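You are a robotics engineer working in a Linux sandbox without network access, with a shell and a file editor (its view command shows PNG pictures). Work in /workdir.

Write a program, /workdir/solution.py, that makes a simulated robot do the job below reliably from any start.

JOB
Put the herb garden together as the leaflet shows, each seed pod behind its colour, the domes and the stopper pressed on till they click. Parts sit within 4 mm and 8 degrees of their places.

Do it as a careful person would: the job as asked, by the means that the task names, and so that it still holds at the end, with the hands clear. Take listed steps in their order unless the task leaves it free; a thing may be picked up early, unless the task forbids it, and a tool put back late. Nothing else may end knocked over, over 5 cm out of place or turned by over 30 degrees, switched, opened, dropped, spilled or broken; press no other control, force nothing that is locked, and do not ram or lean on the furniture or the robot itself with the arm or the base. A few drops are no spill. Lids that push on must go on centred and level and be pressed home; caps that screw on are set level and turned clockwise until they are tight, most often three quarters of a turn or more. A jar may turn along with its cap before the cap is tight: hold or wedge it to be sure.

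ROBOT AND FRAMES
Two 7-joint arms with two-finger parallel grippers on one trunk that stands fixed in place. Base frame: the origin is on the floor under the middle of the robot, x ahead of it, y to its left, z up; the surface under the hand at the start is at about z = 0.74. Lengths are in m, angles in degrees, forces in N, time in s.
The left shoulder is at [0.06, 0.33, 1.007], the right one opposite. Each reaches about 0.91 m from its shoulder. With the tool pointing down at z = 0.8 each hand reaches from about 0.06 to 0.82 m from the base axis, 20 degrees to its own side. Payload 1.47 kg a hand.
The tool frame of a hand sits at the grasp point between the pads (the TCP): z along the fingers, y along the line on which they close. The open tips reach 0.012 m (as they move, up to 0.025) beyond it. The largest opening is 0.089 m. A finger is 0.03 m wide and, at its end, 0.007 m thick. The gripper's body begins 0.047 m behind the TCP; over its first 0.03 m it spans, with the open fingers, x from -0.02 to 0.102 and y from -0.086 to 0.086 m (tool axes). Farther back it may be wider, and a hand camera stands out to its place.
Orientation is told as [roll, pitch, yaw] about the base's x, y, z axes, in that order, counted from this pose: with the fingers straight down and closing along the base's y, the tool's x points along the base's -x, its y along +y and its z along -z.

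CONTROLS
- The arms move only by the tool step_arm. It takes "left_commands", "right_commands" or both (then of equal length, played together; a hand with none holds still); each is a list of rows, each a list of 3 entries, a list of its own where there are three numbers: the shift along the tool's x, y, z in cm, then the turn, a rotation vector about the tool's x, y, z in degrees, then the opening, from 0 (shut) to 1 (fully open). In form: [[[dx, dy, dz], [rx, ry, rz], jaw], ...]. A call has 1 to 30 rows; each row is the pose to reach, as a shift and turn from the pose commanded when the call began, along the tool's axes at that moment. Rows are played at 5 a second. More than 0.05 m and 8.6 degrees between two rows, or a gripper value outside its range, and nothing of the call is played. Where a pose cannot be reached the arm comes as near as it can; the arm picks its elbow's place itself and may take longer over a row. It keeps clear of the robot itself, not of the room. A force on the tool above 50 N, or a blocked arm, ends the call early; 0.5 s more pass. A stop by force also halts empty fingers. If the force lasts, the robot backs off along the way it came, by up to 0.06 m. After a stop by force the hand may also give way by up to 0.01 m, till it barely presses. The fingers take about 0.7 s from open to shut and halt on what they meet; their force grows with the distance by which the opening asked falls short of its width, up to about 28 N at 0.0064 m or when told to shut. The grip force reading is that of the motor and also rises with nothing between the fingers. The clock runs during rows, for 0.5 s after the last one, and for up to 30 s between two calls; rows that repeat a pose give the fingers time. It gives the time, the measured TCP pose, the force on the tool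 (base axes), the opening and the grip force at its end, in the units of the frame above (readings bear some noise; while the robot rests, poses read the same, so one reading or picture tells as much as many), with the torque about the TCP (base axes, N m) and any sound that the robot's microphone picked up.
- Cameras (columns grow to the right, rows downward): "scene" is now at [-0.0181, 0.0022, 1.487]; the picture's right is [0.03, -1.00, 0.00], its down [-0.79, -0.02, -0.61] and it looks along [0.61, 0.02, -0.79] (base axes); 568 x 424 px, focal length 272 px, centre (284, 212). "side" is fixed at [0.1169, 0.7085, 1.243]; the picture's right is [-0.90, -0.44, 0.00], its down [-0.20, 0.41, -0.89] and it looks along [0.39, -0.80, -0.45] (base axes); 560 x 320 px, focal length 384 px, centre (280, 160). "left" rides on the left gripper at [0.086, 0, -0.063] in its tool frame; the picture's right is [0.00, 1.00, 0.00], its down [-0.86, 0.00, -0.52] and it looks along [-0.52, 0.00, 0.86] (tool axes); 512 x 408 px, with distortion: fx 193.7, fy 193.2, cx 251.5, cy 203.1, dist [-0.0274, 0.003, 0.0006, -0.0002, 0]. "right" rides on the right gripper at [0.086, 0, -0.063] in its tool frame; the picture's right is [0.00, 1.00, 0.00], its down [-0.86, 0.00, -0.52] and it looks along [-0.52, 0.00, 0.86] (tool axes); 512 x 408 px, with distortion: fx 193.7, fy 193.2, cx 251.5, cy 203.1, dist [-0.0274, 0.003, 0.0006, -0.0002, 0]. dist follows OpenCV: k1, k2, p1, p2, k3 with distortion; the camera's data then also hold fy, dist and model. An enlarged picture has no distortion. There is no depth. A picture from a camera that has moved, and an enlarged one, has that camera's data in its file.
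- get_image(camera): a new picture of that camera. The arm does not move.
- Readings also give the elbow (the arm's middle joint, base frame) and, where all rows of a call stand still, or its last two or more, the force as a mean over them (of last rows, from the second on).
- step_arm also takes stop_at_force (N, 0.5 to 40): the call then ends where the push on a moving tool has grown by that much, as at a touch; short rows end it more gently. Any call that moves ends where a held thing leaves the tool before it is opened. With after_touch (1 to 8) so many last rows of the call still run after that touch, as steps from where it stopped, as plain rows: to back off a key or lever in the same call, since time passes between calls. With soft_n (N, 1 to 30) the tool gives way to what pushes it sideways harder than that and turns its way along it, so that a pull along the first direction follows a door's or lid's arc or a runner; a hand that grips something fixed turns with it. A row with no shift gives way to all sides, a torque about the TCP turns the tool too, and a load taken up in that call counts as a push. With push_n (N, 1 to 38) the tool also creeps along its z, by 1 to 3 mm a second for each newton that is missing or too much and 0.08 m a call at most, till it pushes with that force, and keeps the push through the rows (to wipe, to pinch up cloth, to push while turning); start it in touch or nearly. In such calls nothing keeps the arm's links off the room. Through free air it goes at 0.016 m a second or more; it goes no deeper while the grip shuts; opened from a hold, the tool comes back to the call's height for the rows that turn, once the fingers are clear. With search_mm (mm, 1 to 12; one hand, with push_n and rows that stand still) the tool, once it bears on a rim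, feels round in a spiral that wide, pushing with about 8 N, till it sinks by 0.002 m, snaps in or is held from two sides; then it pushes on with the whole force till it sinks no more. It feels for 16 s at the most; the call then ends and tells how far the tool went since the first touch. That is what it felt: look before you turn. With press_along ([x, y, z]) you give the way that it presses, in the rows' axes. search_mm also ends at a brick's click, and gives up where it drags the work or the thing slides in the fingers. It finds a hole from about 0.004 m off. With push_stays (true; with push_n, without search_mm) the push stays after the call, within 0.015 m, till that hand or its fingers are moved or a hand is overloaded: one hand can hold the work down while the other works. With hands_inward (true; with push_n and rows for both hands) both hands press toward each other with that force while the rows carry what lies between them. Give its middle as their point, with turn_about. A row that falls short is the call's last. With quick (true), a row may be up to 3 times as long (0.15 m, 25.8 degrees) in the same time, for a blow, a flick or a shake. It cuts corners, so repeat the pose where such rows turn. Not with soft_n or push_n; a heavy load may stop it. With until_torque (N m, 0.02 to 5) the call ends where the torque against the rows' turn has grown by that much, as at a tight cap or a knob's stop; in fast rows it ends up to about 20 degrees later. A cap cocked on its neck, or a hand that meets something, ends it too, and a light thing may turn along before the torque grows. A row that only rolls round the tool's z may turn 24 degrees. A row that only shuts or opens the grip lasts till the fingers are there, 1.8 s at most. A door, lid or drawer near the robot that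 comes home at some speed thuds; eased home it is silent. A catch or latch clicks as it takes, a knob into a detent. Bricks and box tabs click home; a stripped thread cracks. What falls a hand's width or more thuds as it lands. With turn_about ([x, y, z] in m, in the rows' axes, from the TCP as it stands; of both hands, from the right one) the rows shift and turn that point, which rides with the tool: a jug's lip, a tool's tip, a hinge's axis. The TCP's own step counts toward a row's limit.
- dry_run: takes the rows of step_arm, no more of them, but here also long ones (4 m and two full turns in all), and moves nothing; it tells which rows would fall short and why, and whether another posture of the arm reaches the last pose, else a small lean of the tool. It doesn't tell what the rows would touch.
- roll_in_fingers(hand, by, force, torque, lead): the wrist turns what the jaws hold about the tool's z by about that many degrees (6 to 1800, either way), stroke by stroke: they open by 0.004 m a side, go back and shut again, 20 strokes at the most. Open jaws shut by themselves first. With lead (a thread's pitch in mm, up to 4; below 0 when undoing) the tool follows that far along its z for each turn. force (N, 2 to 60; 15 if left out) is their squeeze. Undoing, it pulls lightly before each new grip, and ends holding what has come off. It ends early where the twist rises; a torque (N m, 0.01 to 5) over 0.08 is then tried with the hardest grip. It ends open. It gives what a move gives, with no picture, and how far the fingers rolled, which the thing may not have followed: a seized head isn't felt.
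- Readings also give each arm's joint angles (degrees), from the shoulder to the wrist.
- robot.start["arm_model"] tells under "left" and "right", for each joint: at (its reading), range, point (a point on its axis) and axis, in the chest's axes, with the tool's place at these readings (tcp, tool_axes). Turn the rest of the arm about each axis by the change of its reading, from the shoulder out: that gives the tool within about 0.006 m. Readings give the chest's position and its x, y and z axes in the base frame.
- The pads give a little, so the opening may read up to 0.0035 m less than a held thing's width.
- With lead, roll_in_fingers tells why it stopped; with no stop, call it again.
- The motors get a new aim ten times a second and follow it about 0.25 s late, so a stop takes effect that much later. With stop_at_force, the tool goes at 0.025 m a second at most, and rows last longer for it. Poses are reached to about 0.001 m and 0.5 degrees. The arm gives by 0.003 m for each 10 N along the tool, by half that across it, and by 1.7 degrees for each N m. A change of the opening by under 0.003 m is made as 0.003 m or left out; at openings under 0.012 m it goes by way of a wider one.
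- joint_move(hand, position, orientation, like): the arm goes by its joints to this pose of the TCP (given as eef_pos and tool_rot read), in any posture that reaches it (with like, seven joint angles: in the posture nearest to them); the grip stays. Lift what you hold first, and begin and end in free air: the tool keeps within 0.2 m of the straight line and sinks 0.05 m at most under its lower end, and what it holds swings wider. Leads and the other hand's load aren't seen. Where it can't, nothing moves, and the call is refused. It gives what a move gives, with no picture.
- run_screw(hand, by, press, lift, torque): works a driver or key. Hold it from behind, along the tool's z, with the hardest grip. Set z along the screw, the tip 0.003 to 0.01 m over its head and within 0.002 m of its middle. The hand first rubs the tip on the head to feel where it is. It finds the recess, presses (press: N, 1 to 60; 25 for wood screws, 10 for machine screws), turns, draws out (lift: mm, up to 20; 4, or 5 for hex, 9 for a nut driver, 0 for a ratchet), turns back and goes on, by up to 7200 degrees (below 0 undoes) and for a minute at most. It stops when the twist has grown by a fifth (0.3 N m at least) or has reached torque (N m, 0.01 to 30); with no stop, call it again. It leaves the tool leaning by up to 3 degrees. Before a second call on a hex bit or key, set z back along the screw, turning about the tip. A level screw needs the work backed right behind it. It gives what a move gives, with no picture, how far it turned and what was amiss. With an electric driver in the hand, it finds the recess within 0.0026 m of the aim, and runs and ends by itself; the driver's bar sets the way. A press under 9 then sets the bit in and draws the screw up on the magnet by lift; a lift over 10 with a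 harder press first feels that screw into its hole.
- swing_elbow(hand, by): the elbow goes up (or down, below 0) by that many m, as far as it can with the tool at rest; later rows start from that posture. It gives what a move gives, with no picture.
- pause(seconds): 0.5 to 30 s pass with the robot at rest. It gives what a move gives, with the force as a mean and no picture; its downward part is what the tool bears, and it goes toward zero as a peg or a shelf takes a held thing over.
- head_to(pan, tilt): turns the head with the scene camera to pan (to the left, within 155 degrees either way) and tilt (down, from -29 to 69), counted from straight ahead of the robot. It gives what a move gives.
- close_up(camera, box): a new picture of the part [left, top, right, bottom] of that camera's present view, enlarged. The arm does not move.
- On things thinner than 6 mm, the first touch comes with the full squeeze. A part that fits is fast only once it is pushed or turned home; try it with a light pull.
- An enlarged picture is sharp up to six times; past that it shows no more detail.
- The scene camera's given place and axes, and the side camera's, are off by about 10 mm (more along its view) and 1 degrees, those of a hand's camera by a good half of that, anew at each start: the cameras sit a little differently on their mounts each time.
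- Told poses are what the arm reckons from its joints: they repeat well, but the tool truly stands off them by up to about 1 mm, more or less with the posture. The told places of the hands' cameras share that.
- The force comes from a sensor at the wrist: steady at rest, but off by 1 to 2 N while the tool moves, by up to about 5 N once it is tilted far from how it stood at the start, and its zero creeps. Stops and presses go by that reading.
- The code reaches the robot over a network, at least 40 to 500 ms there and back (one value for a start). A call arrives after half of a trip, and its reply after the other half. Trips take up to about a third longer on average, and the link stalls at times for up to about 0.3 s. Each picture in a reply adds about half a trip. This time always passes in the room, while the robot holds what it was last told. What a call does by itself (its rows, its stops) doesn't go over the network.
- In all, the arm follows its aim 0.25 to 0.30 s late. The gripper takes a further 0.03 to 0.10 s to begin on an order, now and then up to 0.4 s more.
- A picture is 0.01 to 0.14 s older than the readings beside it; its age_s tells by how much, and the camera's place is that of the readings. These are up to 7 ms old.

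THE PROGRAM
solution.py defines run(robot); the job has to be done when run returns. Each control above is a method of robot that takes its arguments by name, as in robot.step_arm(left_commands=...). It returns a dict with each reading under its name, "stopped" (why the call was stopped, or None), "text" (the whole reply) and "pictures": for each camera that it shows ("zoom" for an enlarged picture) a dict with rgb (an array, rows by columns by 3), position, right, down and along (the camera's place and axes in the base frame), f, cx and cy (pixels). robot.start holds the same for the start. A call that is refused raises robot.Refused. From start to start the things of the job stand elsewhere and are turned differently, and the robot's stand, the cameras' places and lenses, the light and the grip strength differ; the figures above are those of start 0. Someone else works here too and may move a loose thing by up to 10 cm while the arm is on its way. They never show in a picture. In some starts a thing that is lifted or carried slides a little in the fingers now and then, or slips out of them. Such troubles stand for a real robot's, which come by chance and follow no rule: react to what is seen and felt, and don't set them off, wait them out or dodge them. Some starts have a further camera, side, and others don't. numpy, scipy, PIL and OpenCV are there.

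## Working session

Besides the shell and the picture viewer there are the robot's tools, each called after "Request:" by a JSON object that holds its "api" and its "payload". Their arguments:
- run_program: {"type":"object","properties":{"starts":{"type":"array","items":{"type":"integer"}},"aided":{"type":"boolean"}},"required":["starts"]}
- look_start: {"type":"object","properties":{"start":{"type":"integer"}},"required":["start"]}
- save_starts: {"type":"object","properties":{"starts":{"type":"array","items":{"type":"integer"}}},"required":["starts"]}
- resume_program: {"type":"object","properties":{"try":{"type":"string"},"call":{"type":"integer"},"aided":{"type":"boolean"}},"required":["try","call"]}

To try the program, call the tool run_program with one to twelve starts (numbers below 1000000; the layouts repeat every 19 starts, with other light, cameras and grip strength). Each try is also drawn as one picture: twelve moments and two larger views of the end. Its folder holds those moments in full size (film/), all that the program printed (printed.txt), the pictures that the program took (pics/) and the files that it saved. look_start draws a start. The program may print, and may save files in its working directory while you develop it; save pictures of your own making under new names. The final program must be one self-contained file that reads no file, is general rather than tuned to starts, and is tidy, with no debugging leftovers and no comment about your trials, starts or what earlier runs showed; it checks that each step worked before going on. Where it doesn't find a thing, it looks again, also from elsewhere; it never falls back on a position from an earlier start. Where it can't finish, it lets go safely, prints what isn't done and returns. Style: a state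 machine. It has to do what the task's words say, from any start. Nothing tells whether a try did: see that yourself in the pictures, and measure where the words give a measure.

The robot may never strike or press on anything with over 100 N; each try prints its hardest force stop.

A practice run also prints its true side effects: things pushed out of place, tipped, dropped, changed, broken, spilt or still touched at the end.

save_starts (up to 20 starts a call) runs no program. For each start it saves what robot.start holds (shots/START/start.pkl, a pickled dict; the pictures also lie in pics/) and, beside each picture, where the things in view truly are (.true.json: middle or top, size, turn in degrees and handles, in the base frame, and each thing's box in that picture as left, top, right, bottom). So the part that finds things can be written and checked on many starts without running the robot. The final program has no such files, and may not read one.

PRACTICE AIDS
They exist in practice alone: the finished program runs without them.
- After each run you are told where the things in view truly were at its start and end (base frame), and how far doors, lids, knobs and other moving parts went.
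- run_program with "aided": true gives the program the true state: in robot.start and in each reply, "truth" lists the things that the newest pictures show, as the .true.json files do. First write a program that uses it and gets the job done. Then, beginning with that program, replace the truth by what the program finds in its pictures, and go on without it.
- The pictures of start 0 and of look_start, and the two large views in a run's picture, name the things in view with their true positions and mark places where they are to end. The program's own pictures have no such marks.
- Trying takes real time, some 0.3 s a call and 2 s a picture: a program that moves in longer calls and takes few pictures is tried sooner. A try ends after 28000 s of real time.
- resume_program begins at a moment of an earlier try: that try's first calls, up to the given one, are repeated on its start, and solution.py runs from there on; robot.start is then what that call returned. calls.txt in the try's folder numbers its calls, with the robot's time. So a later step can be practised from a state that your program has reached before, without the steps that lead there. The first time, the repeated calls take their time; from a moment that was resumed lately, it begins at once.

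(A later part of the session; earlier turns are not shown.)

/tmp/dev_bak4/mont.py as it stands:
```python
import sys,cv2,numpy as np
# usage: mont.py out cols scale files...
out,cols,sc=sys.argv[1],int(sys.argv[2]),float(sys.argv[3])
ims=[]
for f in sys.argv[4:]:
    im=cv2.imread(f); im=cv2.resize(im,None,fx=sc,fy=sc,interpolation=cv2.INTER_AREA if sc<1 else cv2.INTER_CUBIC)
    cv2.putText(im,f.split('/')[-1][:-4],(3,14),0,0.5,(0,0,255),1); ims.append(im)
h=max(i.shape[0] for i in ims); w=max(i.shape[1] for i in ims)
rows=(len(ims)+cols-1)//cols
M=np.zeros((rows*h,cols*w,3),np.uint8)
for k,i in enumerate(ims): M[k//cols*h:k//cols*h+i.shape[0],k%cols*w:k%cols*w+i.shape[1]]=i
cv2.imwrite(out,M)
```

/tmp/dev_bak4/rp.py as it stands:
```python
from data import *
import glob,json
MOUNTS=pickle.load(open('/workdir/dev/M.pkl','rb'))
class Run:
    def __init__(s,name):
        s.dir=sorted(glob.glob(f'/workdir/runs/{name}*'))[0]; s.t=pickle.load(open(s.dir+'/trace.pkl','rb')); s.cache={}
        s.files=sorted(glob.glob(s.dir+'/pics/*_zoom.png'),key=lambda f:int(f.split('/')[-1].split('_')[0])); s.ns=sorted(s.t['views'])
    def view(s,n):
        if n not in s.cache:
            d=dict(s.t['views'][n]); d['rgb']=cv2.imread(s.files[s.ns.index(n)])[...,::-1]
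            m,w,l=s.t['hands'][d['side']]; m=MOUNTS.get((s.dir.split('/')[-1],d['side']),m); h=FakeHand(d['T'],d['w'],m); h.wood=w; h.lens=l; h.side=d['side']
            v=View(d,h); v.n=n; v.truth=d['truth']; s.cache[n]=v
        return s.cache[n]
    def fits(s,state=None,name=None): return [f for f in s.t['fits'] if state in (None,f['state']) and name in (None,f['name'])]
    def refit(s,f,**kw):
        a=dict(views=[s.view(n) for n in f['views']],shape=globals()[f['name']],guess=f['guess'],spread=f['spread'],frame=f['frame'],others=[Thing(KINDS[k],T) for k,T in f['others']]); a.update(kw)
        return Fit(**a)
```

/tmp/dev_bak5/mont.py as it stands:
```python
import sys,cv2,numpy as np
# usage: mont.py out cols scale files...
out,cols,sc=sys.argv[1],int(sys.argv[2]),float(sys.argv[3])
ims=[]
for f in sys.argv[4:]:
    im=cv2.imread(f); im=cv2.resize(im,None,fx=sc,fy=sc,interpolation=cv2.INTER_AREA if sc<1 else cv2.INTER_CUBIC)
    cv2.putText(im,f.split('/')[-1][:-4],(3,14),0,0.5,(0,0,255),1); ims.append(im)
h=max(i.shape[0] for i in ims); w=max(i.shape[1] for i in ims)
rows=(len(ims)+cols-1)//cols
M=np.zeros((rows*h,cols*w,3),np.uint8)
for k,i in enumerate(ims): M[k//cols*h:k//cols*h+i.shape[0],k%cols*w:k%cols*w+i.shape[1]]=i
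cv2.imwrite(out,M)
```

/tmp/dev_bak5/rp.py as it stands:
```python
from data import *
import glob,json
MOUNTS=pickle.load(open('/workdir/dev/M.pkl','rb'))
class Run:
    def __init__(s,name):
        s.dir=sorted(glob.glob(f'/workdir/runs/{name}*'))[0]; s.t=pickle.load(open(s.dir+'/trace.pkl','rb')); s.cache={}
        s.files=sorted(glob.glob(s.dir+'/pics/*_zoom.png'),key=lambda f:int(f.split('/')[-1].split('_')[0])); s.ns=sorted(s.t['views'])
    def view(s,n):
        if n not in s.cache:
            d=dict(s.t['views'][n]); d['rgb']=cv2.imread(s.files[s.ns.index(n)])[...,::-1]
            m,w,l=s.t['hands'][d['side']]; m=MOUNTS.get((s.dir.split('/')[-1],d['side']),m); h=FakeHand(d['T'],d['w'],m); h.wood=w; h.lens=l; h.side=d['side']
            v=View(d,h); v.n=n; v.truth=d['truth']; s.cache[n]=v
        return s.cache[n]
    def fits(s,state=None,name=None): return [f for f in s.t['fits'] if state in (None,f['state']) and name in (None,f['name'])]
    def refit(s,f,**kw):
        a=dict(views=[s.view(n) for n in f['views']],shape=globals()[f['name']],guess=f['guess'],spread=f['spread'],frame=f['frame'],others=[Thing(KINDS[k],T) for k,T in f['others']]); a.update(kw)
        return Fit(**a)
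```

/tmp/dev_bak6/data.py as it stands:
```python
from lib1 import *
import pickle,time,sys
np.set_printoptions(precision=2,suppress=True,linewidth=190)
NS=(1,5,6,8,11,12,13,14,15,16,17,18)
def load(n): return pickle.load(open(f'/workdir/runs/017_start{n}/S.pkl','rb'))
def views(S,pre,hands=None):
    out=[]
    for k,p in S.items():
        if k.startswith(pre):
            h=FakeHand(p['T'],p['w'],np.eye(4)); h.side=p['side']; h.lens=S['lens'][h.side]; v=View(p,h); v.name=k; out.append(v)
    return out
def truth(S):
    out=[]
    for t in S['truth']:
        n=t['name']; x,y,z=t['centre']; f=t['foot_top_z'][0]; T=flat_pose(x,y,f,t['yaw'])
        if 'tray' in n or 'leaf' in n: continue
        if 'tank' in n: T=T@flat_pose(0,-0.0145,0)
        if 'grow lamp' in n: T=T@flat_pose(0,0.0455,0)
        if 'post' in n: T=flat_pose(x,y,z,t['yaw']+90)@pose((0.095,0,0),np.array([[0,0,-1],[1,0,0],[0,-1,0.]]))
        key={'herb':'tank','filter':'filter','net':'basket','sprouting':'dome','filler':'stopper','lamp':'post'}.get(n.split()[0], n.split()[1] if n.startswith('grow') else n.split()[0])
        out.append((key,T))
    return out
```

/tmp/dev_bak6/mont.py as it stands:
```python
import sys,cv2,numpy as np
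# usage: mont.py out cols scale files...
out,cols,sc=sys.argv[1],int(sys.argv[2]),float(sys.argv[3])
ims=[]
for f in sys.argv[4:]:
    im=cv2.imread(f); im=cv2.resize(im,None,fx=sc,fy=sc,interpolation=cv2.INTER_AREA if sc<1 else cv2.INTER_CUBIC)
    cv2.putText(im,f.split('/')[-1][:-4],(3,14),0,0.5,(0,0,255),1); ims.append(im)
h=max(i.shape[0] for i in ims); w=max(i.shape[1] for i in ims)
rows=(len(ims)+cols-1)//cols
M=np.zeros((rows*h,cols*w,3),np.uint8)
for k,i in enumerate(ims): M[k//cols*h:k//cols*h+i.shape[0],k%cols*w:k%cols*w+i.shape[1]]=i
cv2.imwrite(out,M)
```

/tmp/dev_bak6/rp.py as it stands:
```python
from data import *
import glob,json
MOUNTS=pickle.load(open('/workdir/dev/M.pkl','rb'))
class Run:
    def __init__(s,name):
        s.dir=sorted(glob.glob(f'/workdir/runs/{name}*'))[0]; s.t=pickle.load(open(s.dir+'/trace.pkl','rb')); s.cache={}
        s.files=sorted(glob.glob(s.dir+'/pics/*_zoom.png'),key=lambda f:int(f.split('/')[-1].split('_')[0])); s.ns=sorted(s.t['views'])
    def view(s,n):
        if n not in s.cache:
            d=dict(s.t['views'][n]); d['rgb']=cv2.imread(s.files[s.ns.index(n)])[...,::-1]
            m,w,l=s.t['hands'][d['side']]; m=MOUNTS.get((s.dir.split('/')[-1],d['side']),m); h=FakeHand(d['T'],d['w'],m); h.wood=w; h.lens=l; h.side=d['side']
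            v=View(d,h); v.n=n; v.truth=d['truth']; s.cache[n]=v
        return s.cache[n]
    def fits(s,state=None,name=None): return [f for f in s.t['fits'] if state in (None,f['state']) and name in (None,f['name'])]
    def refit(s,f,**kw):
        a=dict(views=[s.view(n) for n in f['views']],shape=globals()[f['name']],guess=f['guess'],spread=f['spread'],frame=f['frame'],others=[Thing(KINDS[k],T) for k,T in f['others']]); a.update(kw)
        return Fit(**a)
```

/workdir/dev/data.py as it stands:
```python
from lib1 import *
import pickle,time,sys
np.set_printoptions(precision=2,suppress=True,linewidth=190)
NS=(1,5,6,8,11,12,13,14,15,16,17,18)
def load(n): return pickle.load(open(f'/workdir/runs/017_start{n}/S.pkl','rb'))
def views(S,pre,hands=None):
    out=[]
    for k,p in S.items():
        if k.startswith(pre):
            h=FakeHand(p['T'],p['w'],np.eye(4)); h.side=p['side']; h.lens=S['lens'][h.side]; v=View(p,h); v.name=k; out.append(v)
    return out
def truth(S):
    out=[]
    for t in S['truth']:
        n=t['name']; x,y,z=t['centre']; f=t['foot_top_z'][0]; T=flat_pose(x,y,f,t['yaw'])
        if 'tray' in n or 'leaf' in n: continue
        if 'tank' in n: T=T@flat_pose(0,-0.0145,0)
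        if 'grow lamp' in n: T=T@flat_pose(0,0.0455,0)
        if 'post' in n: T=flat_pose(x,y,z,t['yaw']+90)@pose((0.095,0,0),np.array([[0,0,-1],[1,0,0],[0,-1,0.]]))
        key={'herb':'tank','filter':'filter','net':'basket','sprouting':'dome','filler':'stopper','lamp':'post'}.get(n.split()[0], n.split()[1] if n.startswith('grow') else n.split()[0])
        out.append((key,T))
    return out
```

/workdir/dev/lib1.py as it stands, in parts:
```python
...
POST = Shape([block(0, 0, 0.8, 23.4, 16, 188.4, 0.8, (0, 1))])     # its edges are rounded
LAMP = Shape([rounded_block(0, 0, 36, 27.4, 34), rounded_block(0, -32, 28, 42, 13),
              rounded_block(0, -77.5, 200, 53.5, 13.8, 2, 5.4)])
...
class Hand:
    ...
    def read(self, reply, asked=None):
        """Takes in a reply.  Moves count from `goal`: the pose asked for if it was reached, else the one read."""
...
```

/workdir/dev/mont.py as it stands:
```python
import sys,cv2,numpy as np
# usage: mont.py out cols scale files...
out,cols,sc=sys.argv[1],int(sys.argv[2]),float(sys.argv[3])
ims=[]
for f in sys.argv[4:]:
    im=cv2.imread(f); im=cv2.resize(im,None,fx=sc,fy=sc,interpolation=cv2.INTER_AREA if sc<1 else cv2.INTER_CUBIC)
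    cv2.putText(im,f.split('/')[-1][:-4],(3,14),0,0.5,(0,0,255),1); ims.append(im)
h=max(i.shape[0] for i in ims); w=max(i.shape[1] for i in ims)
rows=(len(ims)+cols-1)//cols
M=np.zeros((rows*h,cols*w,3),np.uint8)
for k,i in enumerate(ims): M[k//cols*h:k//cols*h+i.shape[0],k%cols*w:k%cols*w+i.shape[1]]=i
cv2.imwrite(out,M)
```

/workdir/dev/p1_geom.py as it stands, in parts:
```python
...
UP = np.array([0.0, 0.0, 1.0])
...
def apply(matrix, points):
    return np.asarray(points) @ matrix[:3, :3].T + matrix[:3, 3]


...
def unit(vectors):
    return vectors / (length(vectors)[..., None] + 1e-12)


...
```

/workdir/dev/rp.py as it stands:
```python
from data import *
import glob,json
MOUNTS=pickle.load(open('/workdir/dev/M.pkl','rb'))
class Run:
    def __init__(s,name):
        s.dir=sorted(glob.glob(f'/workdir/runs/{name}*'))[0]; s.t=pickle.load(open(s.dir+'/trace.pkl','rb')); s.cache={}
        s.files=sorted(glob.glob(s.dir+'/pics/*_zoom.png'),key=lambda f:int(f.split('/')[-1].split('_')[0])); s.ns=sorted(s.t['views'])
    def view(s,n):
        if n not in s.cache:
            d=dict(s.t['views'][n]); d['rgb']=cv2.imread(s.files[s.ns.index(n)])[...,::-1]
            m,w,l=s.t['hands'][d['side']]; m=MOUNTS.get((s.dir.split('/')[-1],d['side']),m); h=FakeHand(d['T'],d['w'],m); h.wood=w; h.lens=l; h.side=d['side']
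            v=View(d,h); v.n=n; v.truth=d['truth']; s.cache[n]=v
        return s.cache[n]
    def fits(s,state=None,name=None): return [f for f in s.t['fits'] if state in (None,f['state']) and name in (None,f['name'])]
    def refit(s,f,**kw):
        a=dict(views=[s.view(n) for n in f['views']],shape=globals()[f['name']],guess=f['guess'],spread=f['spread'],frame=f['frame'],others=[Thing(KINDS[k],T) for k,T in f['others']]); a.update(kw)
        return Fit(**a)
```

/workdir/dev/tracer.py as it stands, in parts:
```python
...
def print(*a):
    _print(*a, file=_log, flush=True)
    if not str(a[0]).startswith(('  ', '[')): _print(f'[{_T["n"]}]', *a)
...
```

```bash
cd /workdir/dev; cat > e24.py <<'EOF'
from rp import *
np.set_printoptions(precision=1,suppress=True,linewidth=200)
for name in sys.argv[1:]:
    R=Run(name); F=R.t['fits']; print(name)
    ns=sorted({f['n'] for f in F if f['name']=='POST' and f['state'] in('feel','align')})
    for n in ns:
        fs=[f for f in F if f['n']==n and f['name']=='POST']
        if len(fs)<2: continue
        V=R.t['views'][n]; T=V['T']; ah=unit(T[:3,0]*(1,1,0)); A=np.array([ah,np.cross(UP,ah),UP])
        tp={x['name']:x for x in V['truth']}.get('lamp post')
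        if not tp: print(n,'no truth'); continue
        def d(P):
            ax=A@P[:3,2]; ax*=np.sign(ax[2])
            return '%s pitch%5.1f'%(A@(apply(P,POST.middle)-tp['centre'])*1000, math.degrees(math.atan2(ax[0],ax[2])))
        print(' ',n,fs[0]['state'],'true c',A@(np.array(tp['centre'])-T[:3,3])*1000,'tilt',tp['tilt'],'h %.1f'%((tp['foot_top_z'][1]-tp['foot_top_z'][0])*1000),'| guess',d(fs[0]['guess']),'| A q%.2f'%fs[0]['q'],d(fs[0]['pose']),'| B q%.2f'%fs[1]['q'],d(fs[1]['pose']))
print(tp)
EOF
python e24.py 034_start3 034_start4 034_start5 029_start14 029_start20 029_start27 029_start30 029_start34 029_start36 029_start40
```

```text
034_start3
  505 feel true c [-25.5   0.7 -39.1] tilt 0 h 190.0 | guess [-0.1 -0.7 -1.6] pitch -0.2 | A q0.63 [-0.1 -0.2  1.6] pitch -0.2 | B q0.67 [ 0.3 -0.2  2.9] pitch -1.0
  510 align true c [-25.3  -0.4 -38.8] tilt 1 h 191.0 | guess [-0.5  0.5 -0.6] pitch  0.0 | A q0.61 [-0.5  0.2 -2.1] pitch  0.0 | B q0.75 [0.6 0.5 2. ] pitch -2.4
  513 align true c [-26.9  -0.3 -38.5] tilt 2 h 191.0 | guess [0.6 0.6 2.8] pitch  0.1 | A q0.86 [0.6 0.8 3.8] pitch  0.1 | B q0.87 [0.6 0.9 3.8] pitch  0.2
  522 feel true c [-27.2   0.8 -38. ] tilt 1 h 190.0 | guess [ 1.1 -0.1  3.2] pitch -0.1 | A q0.70 [1.1 0.1 3.1] pitch -0.1 | B q0.71 [1.2 0.  3.7] pitch -0.5
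  527 align true c [-25.7  -0.1 -38.7] tilt 0 h 190.0 | guess [-0.5  0.7 -0.2] pitch  0.1 | A q0.67 [-0.5  0.  -1. ] pitch  0.1 | B q0.71 [0.2 0.2 1.8] pitch -1.6
  530 align true c [-25.7   0.3 -39. ] tilt 0 h 190.0 | guess [-0.5 -0.4 -0.7] pitch  0.1 | A q0.75 [-0.5  0.  -0.6] pitch  0.1 | B q0.87 [ 0.5 -0.1  3.1] pitch -2.1
  532 align true c [-27.2   0.2 -38. ] tilt 2 h 190.0 | guess [0.7 0.2 3. ] pitch -0.1 | A q0.89 [0.7 0.2 3. ] pitch -0.1 | B q0.89 [0.8 0.3 3.1] pitch -0.1
  541 feel true c [-27.1   0.8 -38.1] tilt 2 h 191.0 | guess [ 0.5 -0.2  3.3] pitch  0.2 | A q0.69 [ 0.5 -0.1  3.6] pitch  0.2 | B q0.72 [ 0.7 -0.1  4.4] pitch -0.3
  546 align true c [-25.9   0.5 -38.4] tilt 1 h 191.0 | guess [-0.4 -0.1 -0.6] pitch -0.2 | A q0.67 [-0.4 -0.2 -1.9] pitch -0.2 | B q0.73 [ 0.2 -0.1  0.4] pitch -1.6
  549 align true c [-25.6   0.4 -39. ] tilt 1 h 190.0 | guess [-0.7 -0.  -1.3] pitch -0.2 | A q0.77 [-0.7 -0.3 -0.8] pitch -0.2 | B q0.87 [0.1 0.6 2.3] pitch -2.1
  551 align true c [-26.7   0.3 -37.7] tilt 1 h 190.0 | guess [0.1 1.  1.8] pitch -0.3 | A q0.84 [0.1 0.8 1.9] pitch -0.3 | B q0.85 [-0.1  1.   1.3] pitch  0.2
  553 align true c [-26.7   0.3 -37.8] tilt 1 h 190.0 | guess [0.1 0.8 2. ] pitch -0.3 | A q0.84 [0.1 0.9 1.9] pitch -0.3 | B q0.85 [-0.   1.   1.4] pitch  0.1
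034_start4
  613 feel true c [-26.7  -0.9 -39.2] tilt 0 h 190.0 | guess [ 1.5  0.6 -2.3] pitch  0.0 | A q0.58 [1.5 1.4 0.3] pitch  0.0 | B q0.65 [ 0.7  1.7 -3.2] pitch  1.7
  618 align true c [-26.   -1.5 -39.3] tilt 1 h 190.0 | guess [ 1.3  2.1 -0.4] pitch -0.2 | A q0.62 [ 1.3  1.9 -0.2] pitch -0.2 | B q0.70 [ 0.7  2.  -3.1] pitch  1.2
  621 align true c [-24.8  -1.3 -40.2] tilt 2 h 190.0 | guess [ 0.6  1.8 -2.8] pitch -0.3 | A q0.86 [ 0.6  0.9 -2.7] pitch -0.3 | B q0.88 [ 0.7  1.1 -2.4] pitch -0.4
  623 align true c [-24.9  -1.4 -40.1] tilt 2 h 190.0 | guess [ 0.7  1.  -2.8] pitch -0.3 | A q0.89 [ 0.7  1.2 -2.8] pitch -0.3 | B q0.92 [ 0.9  1.3 -2. ] pitch -0.7
  625 align true c [-24.6  -0.9 -39.9] tilt 2 h 191.0 | guess [ 0.4  1.3 -3. ] pitch -0.3 | A q0.89 [ 0.4  1.4 -3.2] pitch -0.3 | B q0.89 [ 0.4  1.4 -3.3] pitch -0.3
  634 feel true c [-24.6  -0.8 -39.9] tilt 2 h 191.0 | guess [ 0.4  1.3 -3.2] pitch -0.3 | A q0.71 [ 0.4  1.9 -3.5] pitch -0.3 | B q0.60 [ 0.4  2.  -3.5] pitch -0.3
  639 align true c [-25.8  -0.3 -39.5] tilt 1 h 190.0 | guess [ 1.5  1.2 -0.4] pitch -0.1 | A q0.58 [ 1.5  1.  -0.5] pitch -0.1 | B q0.73 [ 0.8  1.2 -3.9] pitch  1.5
  642 align true c [-24.4  -0.8 -39.9] tilt 3 h 191.0 | guess [ 0.6  1.8 -4.2] pitch -0.2 | A q0.85 [ 0.6  1.  -4. ] pitch -0.2 | B q0.88 [ 0.8  1.2 -3.1] pitch -0.6
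  644 align true c [-24.3  -0.9 -40.6] tilt 3 h 191.0 | guess [ 0.5  1.1 -3.3] pitch -0.2 | A q0.87 [ 0.5  1.2 -3.3] pitch -0.2 | B q0.90 [ 0.7  1.3 -2.6] pitch -0.5
  653 feel true c [-24.1  -0.3 -40.6] tilt 3 h 191.0 | guess [ 0.3  1.  -3.3] pitch -0.2 | A q0.74 [ 0.3  2.2 -4. ] pitch -0.2 | B q0.73 [ 0.3  2.  -4.2] pitch -0.1
  658 align true c [-25.7  -0.5 -39.3] tilt 1 h 190.0 | guess [ 1.9  2.3 -0.8] pitch -0.2 | A q0.55 [1.9 2.  0.2] pitch -0.2 | B q0.59 [ 1.8  2.6 -0.2] pitch  0.1
  661 align true c [-25.2  -0.  -40. ] tilt 1 h 191.0 | guess [1.4 1.2 0.9] pitch -0.2 | A q0.70 [ 1.4  0.1 -0. ] pitch -0.2 | B q0.92 [2.  0.7 2.6] pitch -1.4
  663 align true c [-26.6  -0.1 -38.6] tilt 0 h 191.0 | guess [2.6 1.2 1.7] pitch -0.2 | A q0.93 [2.6 1.1 1.9] pitch -0.2 | B q0.93 [2.6 1.  2.2] pitch -0.4
034_start5
  614 feel true c [-26.8   0.9 -42.6] tilt 3 h 191.0 | guess [ 2.3 -0.  -1.3] pitch -0.1 | A q0.51 [ 2.3 -0.1  6.7] pitch -0.1 | B q0.79 [ 0.7 -0.3  0.6] pitch  3.2
  619 align true c [-24.1   0.3 -44.7] tilt 1 h 190.0 | guess [ 0.4 -0.2 -0.2] pitch -0.1 | A q0.81 [ 0.4 -0.5 -0.7] pitch -0.1 | B q0.82 [ 0.6 -0.5 -0.2] pitch -0.3
  622 align true c [-23.7   0.1 -45.3] tilt 1 h 191.0 | guess [ 0.  -0.3 -0.1] pitch -0.1 | A q0.75 [ 0.  -0.4 -0.3] pitch -0.1 | B q0.89 [ 0.8 -0.3  2.8] pitch -1.6
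  624 align true c [-25.8  -0.1 -44.7] tilt 0 h 190.0 | guess [1.8 0.  2.8] pitch -0.2 | A q0.90 [ 1.8 -0.2  2.5] pitch -0.2 | B q0.90 [ 1.9 -0.2  3. ] pitch -0.4
029_start14
  400 feel true c [-24.4   0.5 -37.7] tilt 1 h 190.0 | guess [-1.6  0.2 -0.8] pitch -0.1 | A q0.50 [-1.6 -0.4 -0.1] pitch -0.1 | B q0.61 [-0.9 -0.2  2.9] pitch -1.7
  405 align true c [-24.9  -0.1 -37.6] tilt 0 h 190.0 | guess [-1.2  0.2 -0. ] pitch -0.3 | A q0.51 [-1.2 -0.  -0.3] pitch -0.3 | B q0.62 [-0.6 -0.   2.7] pitch -1.8
  408 align true c [-25.3   0.  -36.5] tilt 1 h 190.0 | guess [-1.  -0.3  2.2] pitch -0.3 | A q0.82 [-1.  -0.3  2.3] pitch -0.3 | B q0.82 [-0.9 -0.5  2.7] pitch -0.6
029_start20
  347 feel true c [-24.6  -0.8 -42.2] tilt 0 h 190.0 | guess [-0.2  0.6 -1.3] pitch -0.2 | A q0.66 [-0.2  1.1  2.1] pitch -0.2 | B q0.61 [-1.   1.3 -1.5] pitch  1.5
  352 align true c [-24.1  -0.3 -42.8] tilt 1 h 190.0 | guess [-0.8  0.6 -0.3] pitch -0.0 | A q0.58 [-0.8  1.   0.2] pitch -0.0 | B q0.65 [-1.3  1.  -2.5] pitch  1.2
  355 align true c [-23.   -0.4 -43.7] tilt 2 h 191.0 | guess [-1.5  1.  -2.1] pitch  0.0 | A q0.84 [-1.5  1.1 -2.8] pitch  0.0 | B q0.83 [-1.5  1.1 -2.6] pitch -0.0
  357 align true c [-23.   -0.8 -43.7] tilt 2 h 190.0 | guess [-1.5  1.5 -2.8] pitch  0.0 | A q0.81 [-1.5  1.5 -3.6] pitch  0.0 | B q0.83 [-1.4  1.6 -3.1] pitch -0.2
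  366 feel true c [-22.7  -0.5 -43.1] tilt 2 h 191.0 | guess [-1.9  1.5 -4.2] pitch  0.1 | A q0.62 [-1.9  1.5 -3.9] pitch  0.1 | B q0.60 [-1.2  1.3 -1. ] pitch -1.1
  371 feel true c [-24.   -0.4 -42.5] tilt 2 h 191.0 | guess [-0.4  1.5 -0.6] pitch -0.2 | A q0.59 [-0.4  1.2 -0.4] pitch -0.2 | B q0.66 [0.5 0.9 1.8] pitch -2.0
  376 align true c [-24.4   0.2 -42.5] tilt 1 h 190.0 | guess [-0.4  0.5 -0.1] pitch -0.1 | A q0.62 [-0.4  0.8  1.1] pitch -0.1 | B q0.66 [-1.3  1.1 -3. ] pitch  1.8
  379 align true c [-24.3   0.1 -42.6] tilt 1 h 190.0 | guess [-0.3  0.9  1.2] pitch -0.2 | A q0.77 [-0.3  0.6  1.1] pitch -0.2 | B q0.84 [0.2 0.8 3.5] pitch -1.4
  381 align true c [-24.3   0.1 -42.6] tilt 1 h 190.0 | guess [-0.4  0.6  1.2] pitch -0.1 | A q0.78 [-0.4  0.5  0.9] pitch -0.1 | B q0.86 [0.2 0.8 3.6] pitch -1.4
  383 align true c [-24.3  -0.1 -42.5] tilt 1 h 190.0 | guess [-0.4  0.7  0.7] pitch -0.2 | A q0.79 [-0.4  0.6  0.9] pitch -0.2 | B q0.85 [0.1 0.9 3.2] pitch -1.3
029_start27
  369 feel true c [-26.1   0.2 -33.9] tilt 0 h 190.0 | guess [ 0.4 -0.6  1.3] pitch -0.2 | A q0.60 [ 0.4 -1.3  0.3] pitch -0.2 | B q0.63 [ 1.2 -1.   2.9] pitch -2.3
  374 align true c [-26.3  -0.1 -33. ] tilt 0 h 190.0 | guess [ 0.6 -0.8 -0.3] pitch -0.3 | A q0.61 [ 0.6 -0.6 -0.4] pitch -0.3 | B q0.69 [ 1.1 -0.6  1.1] pitch -1.5
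  377 align true c [-26.5  -0.3 -32.2] tilt 2 h 191.0 | guess [ 0.5 -0.8  1. ] pitch  0.1 | A q0.82 [ 0.5 -1.   1.2] pitch  0.1 | B q0.83 [ 0.6 -0.8  1.7] pitch -0.3
  379 align true c [-26.2  -0.7 -32. ] tilt 2 h 191.0 | guess [ 0.2 -0.6  1. ] pitch  0.1 | A q0.80 [ 0.2 -0.7  1.2] pitch  0.1 | B q0.82 [ 0.4 -0.6  1.7] pitch -0.3
029_start30
  369 feel true c [-24.7  -0.3 -38.9] tilt 0 h 190.0 | guess [-0.1 -0.2 -2.1] pitch -0.2 | A q0.69 [-0.1  0.6  0.5] pitch -0.2 | B q0.57 [-0.9  0.4 -2.2] pitch  1.3
  374 align true c [-24.8  -0.3 -38.8] tilt 1 h 191.0 | guess [-0.3  0.6 -0.5] pitch  0.2 | A q0.57 [-0.3  0.6 -1.3] pitch  0.2 | B q0.73 [0.7 0.5 2.1] pitch -2.1
  377 align true c [-25.6   0.1 -38.5] tilt 1 h 190.0 | guess [0.1 0.2 2.7] pitch  0.1 | A q0.86 [0.1 0.3 2.8] pitch  0.1 | B q0.88 [-0.3  0.6  1. ] pitch  1.2
  379 align true c [-25.6   0.1 -38.5] tilt 1 h 190.0 | guess [0.1 0.3 2.8] pitch  0.1 | A q0.85 [0.1 0.3 2.7] pitch  0.1 | B q0.88 [-0.3  0.6  0.9] pitch  1.2
  381 align true c [-25.6   0.2 -38.3] tilt 1 h 190.0 | guess [0.2 0.2 2.4] pitch -0.0 | A q0.86 [0.2 0.3 2.6] pitch -0.0 | B q0.87 [-0.2  0.6  0.9] pitch  1.1
029_start34
  383 feel true c [-27.5  -0.5 -42.2] tilt 3 h 191.0 | guess [ 2.  -0.2  1.6] pitch -0.2 | A q0.56 [2.  0.2 6.2] pitch -0.2 | B q0.65 [1.  0.5 2.2] pitch  2.0
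  388 align true c [-25.1   0.4 -43.6] tilt 1 h 190.0 | guess [ 0.   0.1 -0.1] pitch -0.1 | A q0.75 [ 0.   0.2 -0.5] pitch -0.1 | B q0.75 [ 0.1  0.2 -0.1] pitch -0.2
  391 align true c [-25.5  -0.1 -43.9] tilt 1 h 190.0 | guess [ 0.5  0.9 -0.2] pitch -0.2 | A q0.72 [0.5 0.7 0. ] pitch -0.2 | B q0.89 [1.2 0.5 2.5] pitch -1.4
  393 align true c [-26.5  -0.1 -43.7] tilt 0 h 190.0 | guess [1.3 0.3 2.8] pitch -0.3 | A q0.90 [1.3 0.4 2.5] pitch -0.3 | B q0.91 [1.4 0.4 2.9] pitch -0.5
  395 align true c [-26.5  -0.1 -43.6] tilt 0 h 190.0 | guess [1.3 0.4 2.4] pitch -0.3 | A q0.90 [1.3 0.4 2.4] pitch -0.3 | B q0.90 [1.4 0.4 2.8] pitch -0.5
029_start36
  385 feel true c [-25.7   0.8 -38.7] tilt 0 h 190.0 | guess [-0.1 -0.8 -2.1] pitch  0.1 | A q0.64 [-0.1 -0.7  0.3] pitch  0.1 | B q0.71 [-0.8 -0.8 -4.2] pitch  1.6
  390 feel true c [-25.9   0.3 -39.2] tilt 0 h 190.0 | guess [ 0.9 -0.2 -0.4] pitch -0.3 | A q0.63 [ 0.9 -0.2 -1.1] pitch -0.3 | B q0.76 [ 0.2 -0.4 -3.6] pitch  1.1
  395 feel true c [-25.8   0.1 -38.9] tilt 0 h 190.0 | guess [ 1.  -0.2 -0.2] pitch -0.1 | A q0.58 [ 1.   0.  -0.6] pitch -0.1 | B q0.68 [-0.  -0.3 -2.2] pitch  2.2
  400 align true c [-24.5   0.3 -39.7] tilt 1 h 190.0 | guess [ 0.4  0.  -0.3] pitch -0.3 | A q0.73 [ 0.4  0.5 -0.7] pitch -0.3 | B q0.77 [ 0.   0.4 -2.1] pitch  0.5
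  403 align true c [-24.3   0.8 -39.7] tilt 2 h 190.0 | guess [ 0.1  0.  -0.7] pitch -0.3 | A q0.82 [ 0.1 -0.1 -1.2] pitch -0.3 | B q0.90 [-0.2 -0.3 -2.7] pitch  0.5
  405 align true c [-24.    1.4 -39.4] tilt 2 h 190.0 | guess [-0.2 -0.7 -1.5] pitch -0.3 | A q0.83 [-0.2 -0.5 -1.8] pitch -0.3 | B q0.88 [-0.5 -0.6 -3. ] pitch  0.3
029_start40
  385 feel true c [-26.2   0.3 -40.7] tilt 0 h 190.0 | guess [ 1.  -0.5 -0.3] pitch -0.0 | A q0.56 [ 1.  -0.8  0.6] pitch -0.0 | B q0.64 [ 0.1 -0.4 -2.9] pitch  1.8
  390 feel true c [-25.   -0.2 -41.2] tilt 1 h 190.0 | guess [0.5 0.5 0.3] pitch -0.2 | A q0.59 [ 0.5  0.4 -0.6] pitch -0.2 | B q0.58 [ 0.5  0.4 -0.3] pitch -0.4
  395 align true c [-25.9   0.3 -41. ] tilt 0 h 191.0 | guess [1.2 0.2 0.4] pitch -0.0 | A q0.60 [ 1.2 -0.   0.6] pitch -0.0 | B q0.72 [ 1.9 -0.3  3.5] pitch -1.6
  398 align true c [-26.3   0.5 -40. ] tilt 1 h 190.0 | guess [ 1.4 -0.4  3.2] pitch -0.1 | A q0.86 [ 1.4 -0.6  3.4] pitch -0.1 | B q0.86 [ 1.5 -0.7  3.9] pitch -0.3
{'name': 'lamp post', 'centre': [0.521, 0.044, 0.907], 'size': [0.024, 0.016, 0.19], 'yaw': 165.0, 'tilt': 1, 'foot_top_z': [0.812, 1.002]}
```

```bash
cd /workdir/dev; python mont.py /tmp/m.jpg 3 0.8 ../runs/034_start3/f505_feel.jpg ../runs/034_start3/f510_align.jpg ../runs/034_start3/f513_align.jpg ../runs/034_start4/f613_feel.jpg ../runs/034_start4/f618_align.jpg ../runs/034_start4/f621_align.jpg; python -c "
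import cv2; print(cv2.imread('/tmp/m.jpg').shape, cv2.imread('/workdir/runs/034_start3/f505_feel.jpg').shape)"
```

```text
(656, 1230, 3) (410, 512, 3)
```

View /tmp/m.jpg

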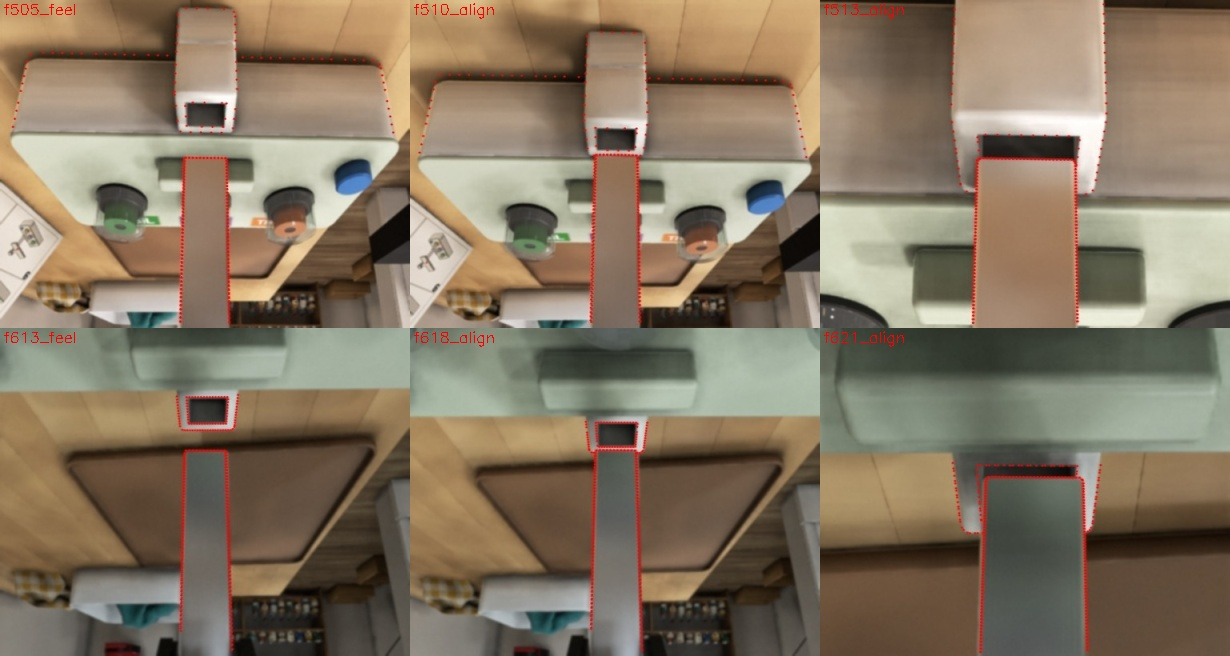

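```bash
cd /workdir/runs; for d in 02[4-9]_start* 03*_start*; do [ -f $d/log.txt ] || continue; python - $d <<'EOF'
import sys,re
L=open(sys.argv[1]+'/log.txt').read().split('\n')
for i,l in enumerate(L):
    if '== lamp' in l:
        w=[k for k in L[i:i+25] if 'width' in k]; a=[k for k in L[i:i+40] if 'align    LAMP' in k][:2]
        nm=sum('lamp:' in k for k in L[i:])
        print(sys.argv[1], l.split('heading')[1], w[0].split()[-1] if w else '', *[k.split('LAMP')[1].replace('  ',' ') for k in a], 'misses',nm)
EOF
done
```

```text
025_start7  -90 lean 0 36.0   q0.57 n85 d[ 1.78 -0.17 -0.78 0.07 -0.06 -0.08]   q0.69 n88 d[ 0.27 0.14 1.88 0.01 -1.14 -0.13] misses 0
026_start14  -4 lean 20 26.9   q0.75 n160 d[-1.17 0.92 -0.93 -0.02 0.16 0.16]   q0.78 n156 d[-0.89 0.91 -0.91 -0.02 0.49 0.37] misses 0
026_start25  -88 lean 0 36.0   q0.72 n109 d[ 0.9 -0.12 -0.28 -0.11 -0.08 -0.05]   q0.73 n109 d[ 0.82 -0.05 -0.03 -0.18 -0.25 -0.05] misses 0
026_start27  8 lean 0 26.8   q0.26 n168 d[-2.5  0.8 -4.15 -0.01 -0.02 0.11]   q0.28 n193 d[ 1.68 -0.34 -1.43 -0.12 -0.46 -0.02] misses 2
026_start27  -82 lean -0 36.0   q0.67 n87 d[ 0.71 0.07 0.27 -0.01 -0.03 0.03]   q0.68 n86 d[ 0.6 -0.12 0.23 -0.  -0.05 -0.05] misses 0
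026_start31  -90 lean 0 36.0   q0.70 n130 d[ 0.52 0.94 0.13 0.  0.06 -0.26]   q0.71 n129 d[ 0.46 0.92 0.06 -0.01 0.1 -0.33] misses 0
026_start32  -88 lean 0 36.1   q0.40 n87 d[ 0.21 -0.33 -0.32 0.04 -0.07 0.11]   q0.62 n107 d[-0.67 -0.38 -0.52 -0.13 -4.06 0.19] misses 0
026_start34  -88 lean 10 36.0   q0.42 n103 d[-0.34 -0.02 -5.94 0.1 -0.08 0.12]   q0.67 n105 d[ 1.27 0.99 -0.04 -0.24 -4.36 0.11] misses 0
029_start14  -4 lean 20 26.9   q0.73 n157 d[-0.98 0.83 -1.32 0.01 0.22 0.01]   q0.77 n155 d[-0.64 0.74 -1.1 -0.05 0.7  0.32] misses 0
029_start20  5 lean -20 26.9   q0.68 n192 d[-0.56 0.89 0.7  0.17 0.23 0.02]   q0.73 n191 d[-0.49 0.78 0.55 0.22 0.73 0.47] misses 0
029_start27  -82 lean 0 36.0   q0.40 n151 d[ 8.32 0.97 -6.56 -0.02 0.01 0.06]   q0.41 n130 d[ 4.49 0.38 -7.13 -0.22 -8.09 -0.35] misses 1
029_start30  0 lean 0 27.4   q0.72 n170 d[ 0.97 -0.16 -6.9 -0.16 0.06 0.04]   q0.77 n174 d[ 1.42 -0.13 -6.09 -0.6  0.21 0.1 ] misses 0
029_start34  -88 lean 10 26.9   q0.67 n197 d[ 1.4  0.48 -0.35 0.14 0.2 -0.07]   q0.70 n194 d[ 1.55 0.35 -0.48 0.22 0.62 0.26] misses 1
029_start34  4 lean -10 26.9   q0.67 n197 d[ 1.4  0.48 -0.35 0.14 0.2 -0.07]   q0.70 n194 d[ 1.55 0.35 -0.48 0.22 0.62 0.26] misses 0
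029_start36  -0 lean -20 26.6   q0.64 n195 d[-0.06 0.65 0.19 0.09 0.03 0.41]   q0.69 n195 d[-0.08 0.48 -0.13 0.27 0.46 0.78] misses 0
029_start40  -0 lean 0 27.3   q0.76 n150 d[-0.45 0.15 0.07 0.03 0.03 0.11]   q0.77 n150 d[-0.38 0.13 0.08 0.03 0.19 0.22] misses 0
034_start3  8 lean 0 26.9   q0.75 n179 d[ 0.2  1.55 0.37 -0.05 0.06 0.3 ]   q0.72 n165 d[0.93 0.71 0.87 0.14 0.1 0.58] misses 0
034_start4  0 lean -20 26.9   q0.67 n179 d[-0.52 0.1 -0.02 0.05 0.09 0.13]   q0.68 n178 d[-0.45 0.04 -0.23 0.15 0.35 0.38] misses 0
034_start5  0 lean -20 26.7   q0.18 n197 d[-3.13 -0.37 -3.66 -0.08 0.02 -0.01]   q0.20 n215 d[-1.27 -0.32 -4.35 -0.21 -0.86 0.08] misses 8
034_start5  -90 lean 10 36.0   q0.60 n82 d[ 1.35 -0.26 1.17 0.06 0.02 0.1 ]   q0.80 n81 d[ 0.03 -0.51 -1.62 0.13 1.03 0.09] misses 0
```

```bash
cd /workdir/runs; for d in 026_start32 026_start34 029_start27 025_start7; do echo $d; awk '/== lamp/{f=1} f' $d/log.txt | grep -v "approach\|POST" | head -24 | cut -c1-120; done
```

```text
026_start32
  == lamp right at [ 553.59 -387.22  761.24] heading -88 lean 0
    575 grasp    lower False -> 0.2 F[-1.  -0.2 -0.1]
    576 grasp    LAMP    q0.62 n134 d[-0.17 -0.13  0.88 -0.    0.    0.15]
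    576 grasp    LAMP    q0.80 n134 d[-0.14 -0.21 -0.01  1.05 -0.12  0.09]
    call 578 width 36.1
    call 581 place heading 121 lean 1 [ 40.  14.   1.  89.   1.  77. -80.]
    582 align    LAMP    q0.40 n87 d[ 0.21 -0.33 -0.32  0.04 -0.07  0.11]
    582 align    LAMP    q0.62 n107 d[-0.67 -0.38 -0.52 -0.13 -4.06  0.19]
    585 align    LAMP    q0.84 n54 d[ 0.7  -0.01  0.53 -0.07  0.08 -0.1 ]
    585 align    LAMP    q0.86 n54 d[ 0.62 -0.02  0.36 -0.05  0.42 -0.04]
    587 insert   lower True -> 6.6 F[-1.  -0.9  0.4]
    590 check    LAMP    q0.72 n206 d[ 1.44 -2.85 -0.72  1.14  0.41 -0.12]
    590 check    LAMP    q0.71 n206 d[ 1.53 -3.11 -1.04  1.06  0.33 -0.12]
[590 1145s cpu88] choose
[590 1145s cpu88] finish
The herb garden is put together.
026_start34
  == lamp right at [ 621.47 -314.56  761.61] heading -88 lean 10
    591 grasp    lower False -> 0.1 F[-0.1  0.1  0.1]
    592 grasp    LAMP    q0.63 n126 d[ 0.21 -0.21  1.18  0.   -0.   -0.09]
    592 grasp    LAMP    q0.84 n122 d[ 0.15  0.11 -0.05  1.07  0.03 -0.1 ]
    call 594 width 36.0
    call 597 place heading 108 lean 11 [ 30.  34.   2.  60.  10.  84. -77.]
    598 align    LAMP    q0.42 n103 d[-0.34 -0.02 -5.94  0.1  -0.08  0.12]
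    598 align    LAMP    q0.67 n105 d[ 1.27  0.99 -0.04 -0.24 -4.36  0.11]
    601 align    LAMP    q0.83 n101 d[ 0.57 -0.34  0.91  0.02 -0.02 -0.03]
    601 align    LAMP    q0.88 n83 d[ 0.36 -0.36  0.9   0.08 -0.83 -0.1 ]
    603 insert   lower True -> 6.8 F[-0.1 -0.4  0. ]
    606 check    LAMP    q0.66 n187 d[ 1.31 -3.46 -0.56  1.83  0.44  0.  ]
    606 check    LAMP    q0.66 n187 d[ 1.38 -3.61 -0.81  1.78  0.4  -0.05]
[606 897s cpu85] choose
[606 897s cpu85] finish
The herb garden is put together.
029_start27
  == lamp right at [ 561.46 -416.56  761.64] heading -82 lean 0
    393 grasp    lower False -> 0.1 F[-0.5 -0.3  0.1]
    394 grasp    LAMP    q0.50 n123 d[ 0.31 -0.06  0.57  0.    0.    0.07]
    394 grasp    LAMP    q0.77 n127 d[0.23 0.29 0.11 0.92 0.09 0.07]
    394 grasp    LAMP    q0.38 n203 d[ 0.35  0.42 -0.62  0.    0.   -0.1 ]
    396 grasp    lift True dF[ 0.1  0.1 -1.4]
    call 396 width 36.0
    call 399 place heading -99 lean 1 [ 28.  18.   0.  83.  -1.  80. 128.]
    400 align    LAMP    q0.40 n151 d[ 8.32  0.97 -6.56 -0.02  0.01  0.06]
    400 align    LAMP    q0.41 n130 d[ 4.49  0.38 -7.13 -0.22 -8.09 -0.35]
    403 align    LAMP    q0.51 n167 d[-2.56 -0.6  -6.56 -0.09  0.01 -0.16]
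    403 align    LAMP    q0.57 n164 d[-2.43 -0.37 -6.24 -0.    4.38 -0.1 ]
    405 align    LAMP    q0.56 n164 d[ 0.27 -0.03 -0.07 -0.01 -0.03 -0.23]
    405 align    LAMP    q0.76 n155 d[-3.31 -1.08 -3.45 -0.19 -6.03  0.02]
    407 align    LAMP    q0.80 n144 d[ 0.02  0.03  0.03 -0.02 -0.08  0.03]
    407 align    LAMP    q0.80 n145 d[ 0.    0.06  0.04 -0.09 -0.14  0.05]
    409 insert   lower True -> 24.0 F[-0.2  0.2 -0.7]
    411 insert   press 5 idle[-0.3 -0.4 -1.2] moved[-0.2  0.6 -1.1] F[-0.2  0.6 -0.3]
    412 insert   lift True dF[0.2 1.3 0. ]
lamp: the part does not go in
[412 670s cpu76] recover
    call 415 place heading -99 lean -1 [ 28.  17.   0.  82.   0.  81. 127.]
    416 align    LAMP    q0.47 n144 d[-2.37  0.07 -3.84  0.15 -0.09 -0.05]
    416 align    LAMP    q0.73 n137 d[-2.1   0.15 -0.89  0.26 -2.51 -0.09]
025_start7
  == lamp right at [ 592.8  -298.29  761.71] heading -90 lean 0
    371 grasp    lower False -> -0.2 F[ 0.9  0.4 -0.1]
    372 grasp    LAMP    q0.52 n125 d[-0.12  0.05  1.07  0.    0.    0.15]
    call 374 width 36.0
    call 377 place heading -92 lean 0 [ 28.  28.   0.  70.  -0.  83. 120.]
    378 align    LAMP    q0.57 n85 d[ 1.78 -0.17 -0.78  0.07 -0.06 -0.08]
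    378 align    LAMP    q0.69 n88 d[ 0.27  0.14  1.88  0.01 -1.14 -0.13]
    381 align    LAMP    q0.71 n52 d[-0.04  0.12  1.11 -0.   -0.    0.02]
    381 align    LAMP    q0.72 n54 d[ 0.2   0.12  0.87  0.01 -0.61  0.02]
    383 align    LAMP    q0.78 n50 d[-0.01 -0.02 -0.79 -0.01  0.    0.04]
    383 align    LAMP    q0.78 n50 d[-0.03 -0.03 -0.8  -0.05  0.11  0.08]
    385 insert   lower True -> 4.6 F[0.9 0.8 0.2]
    388 check    LAMP    q0.72 n203 d[ 0.22  1.11 -0.96 -2.33  0.22  0.15]
    388 check    LAMP    q0.73 n199 d[ 0.2   1.32 -1.59 -2.02  0.23  0.16]
[388 647s cpu70] choose
[388 647s cpu70] finish
The herb garden is put together.
```

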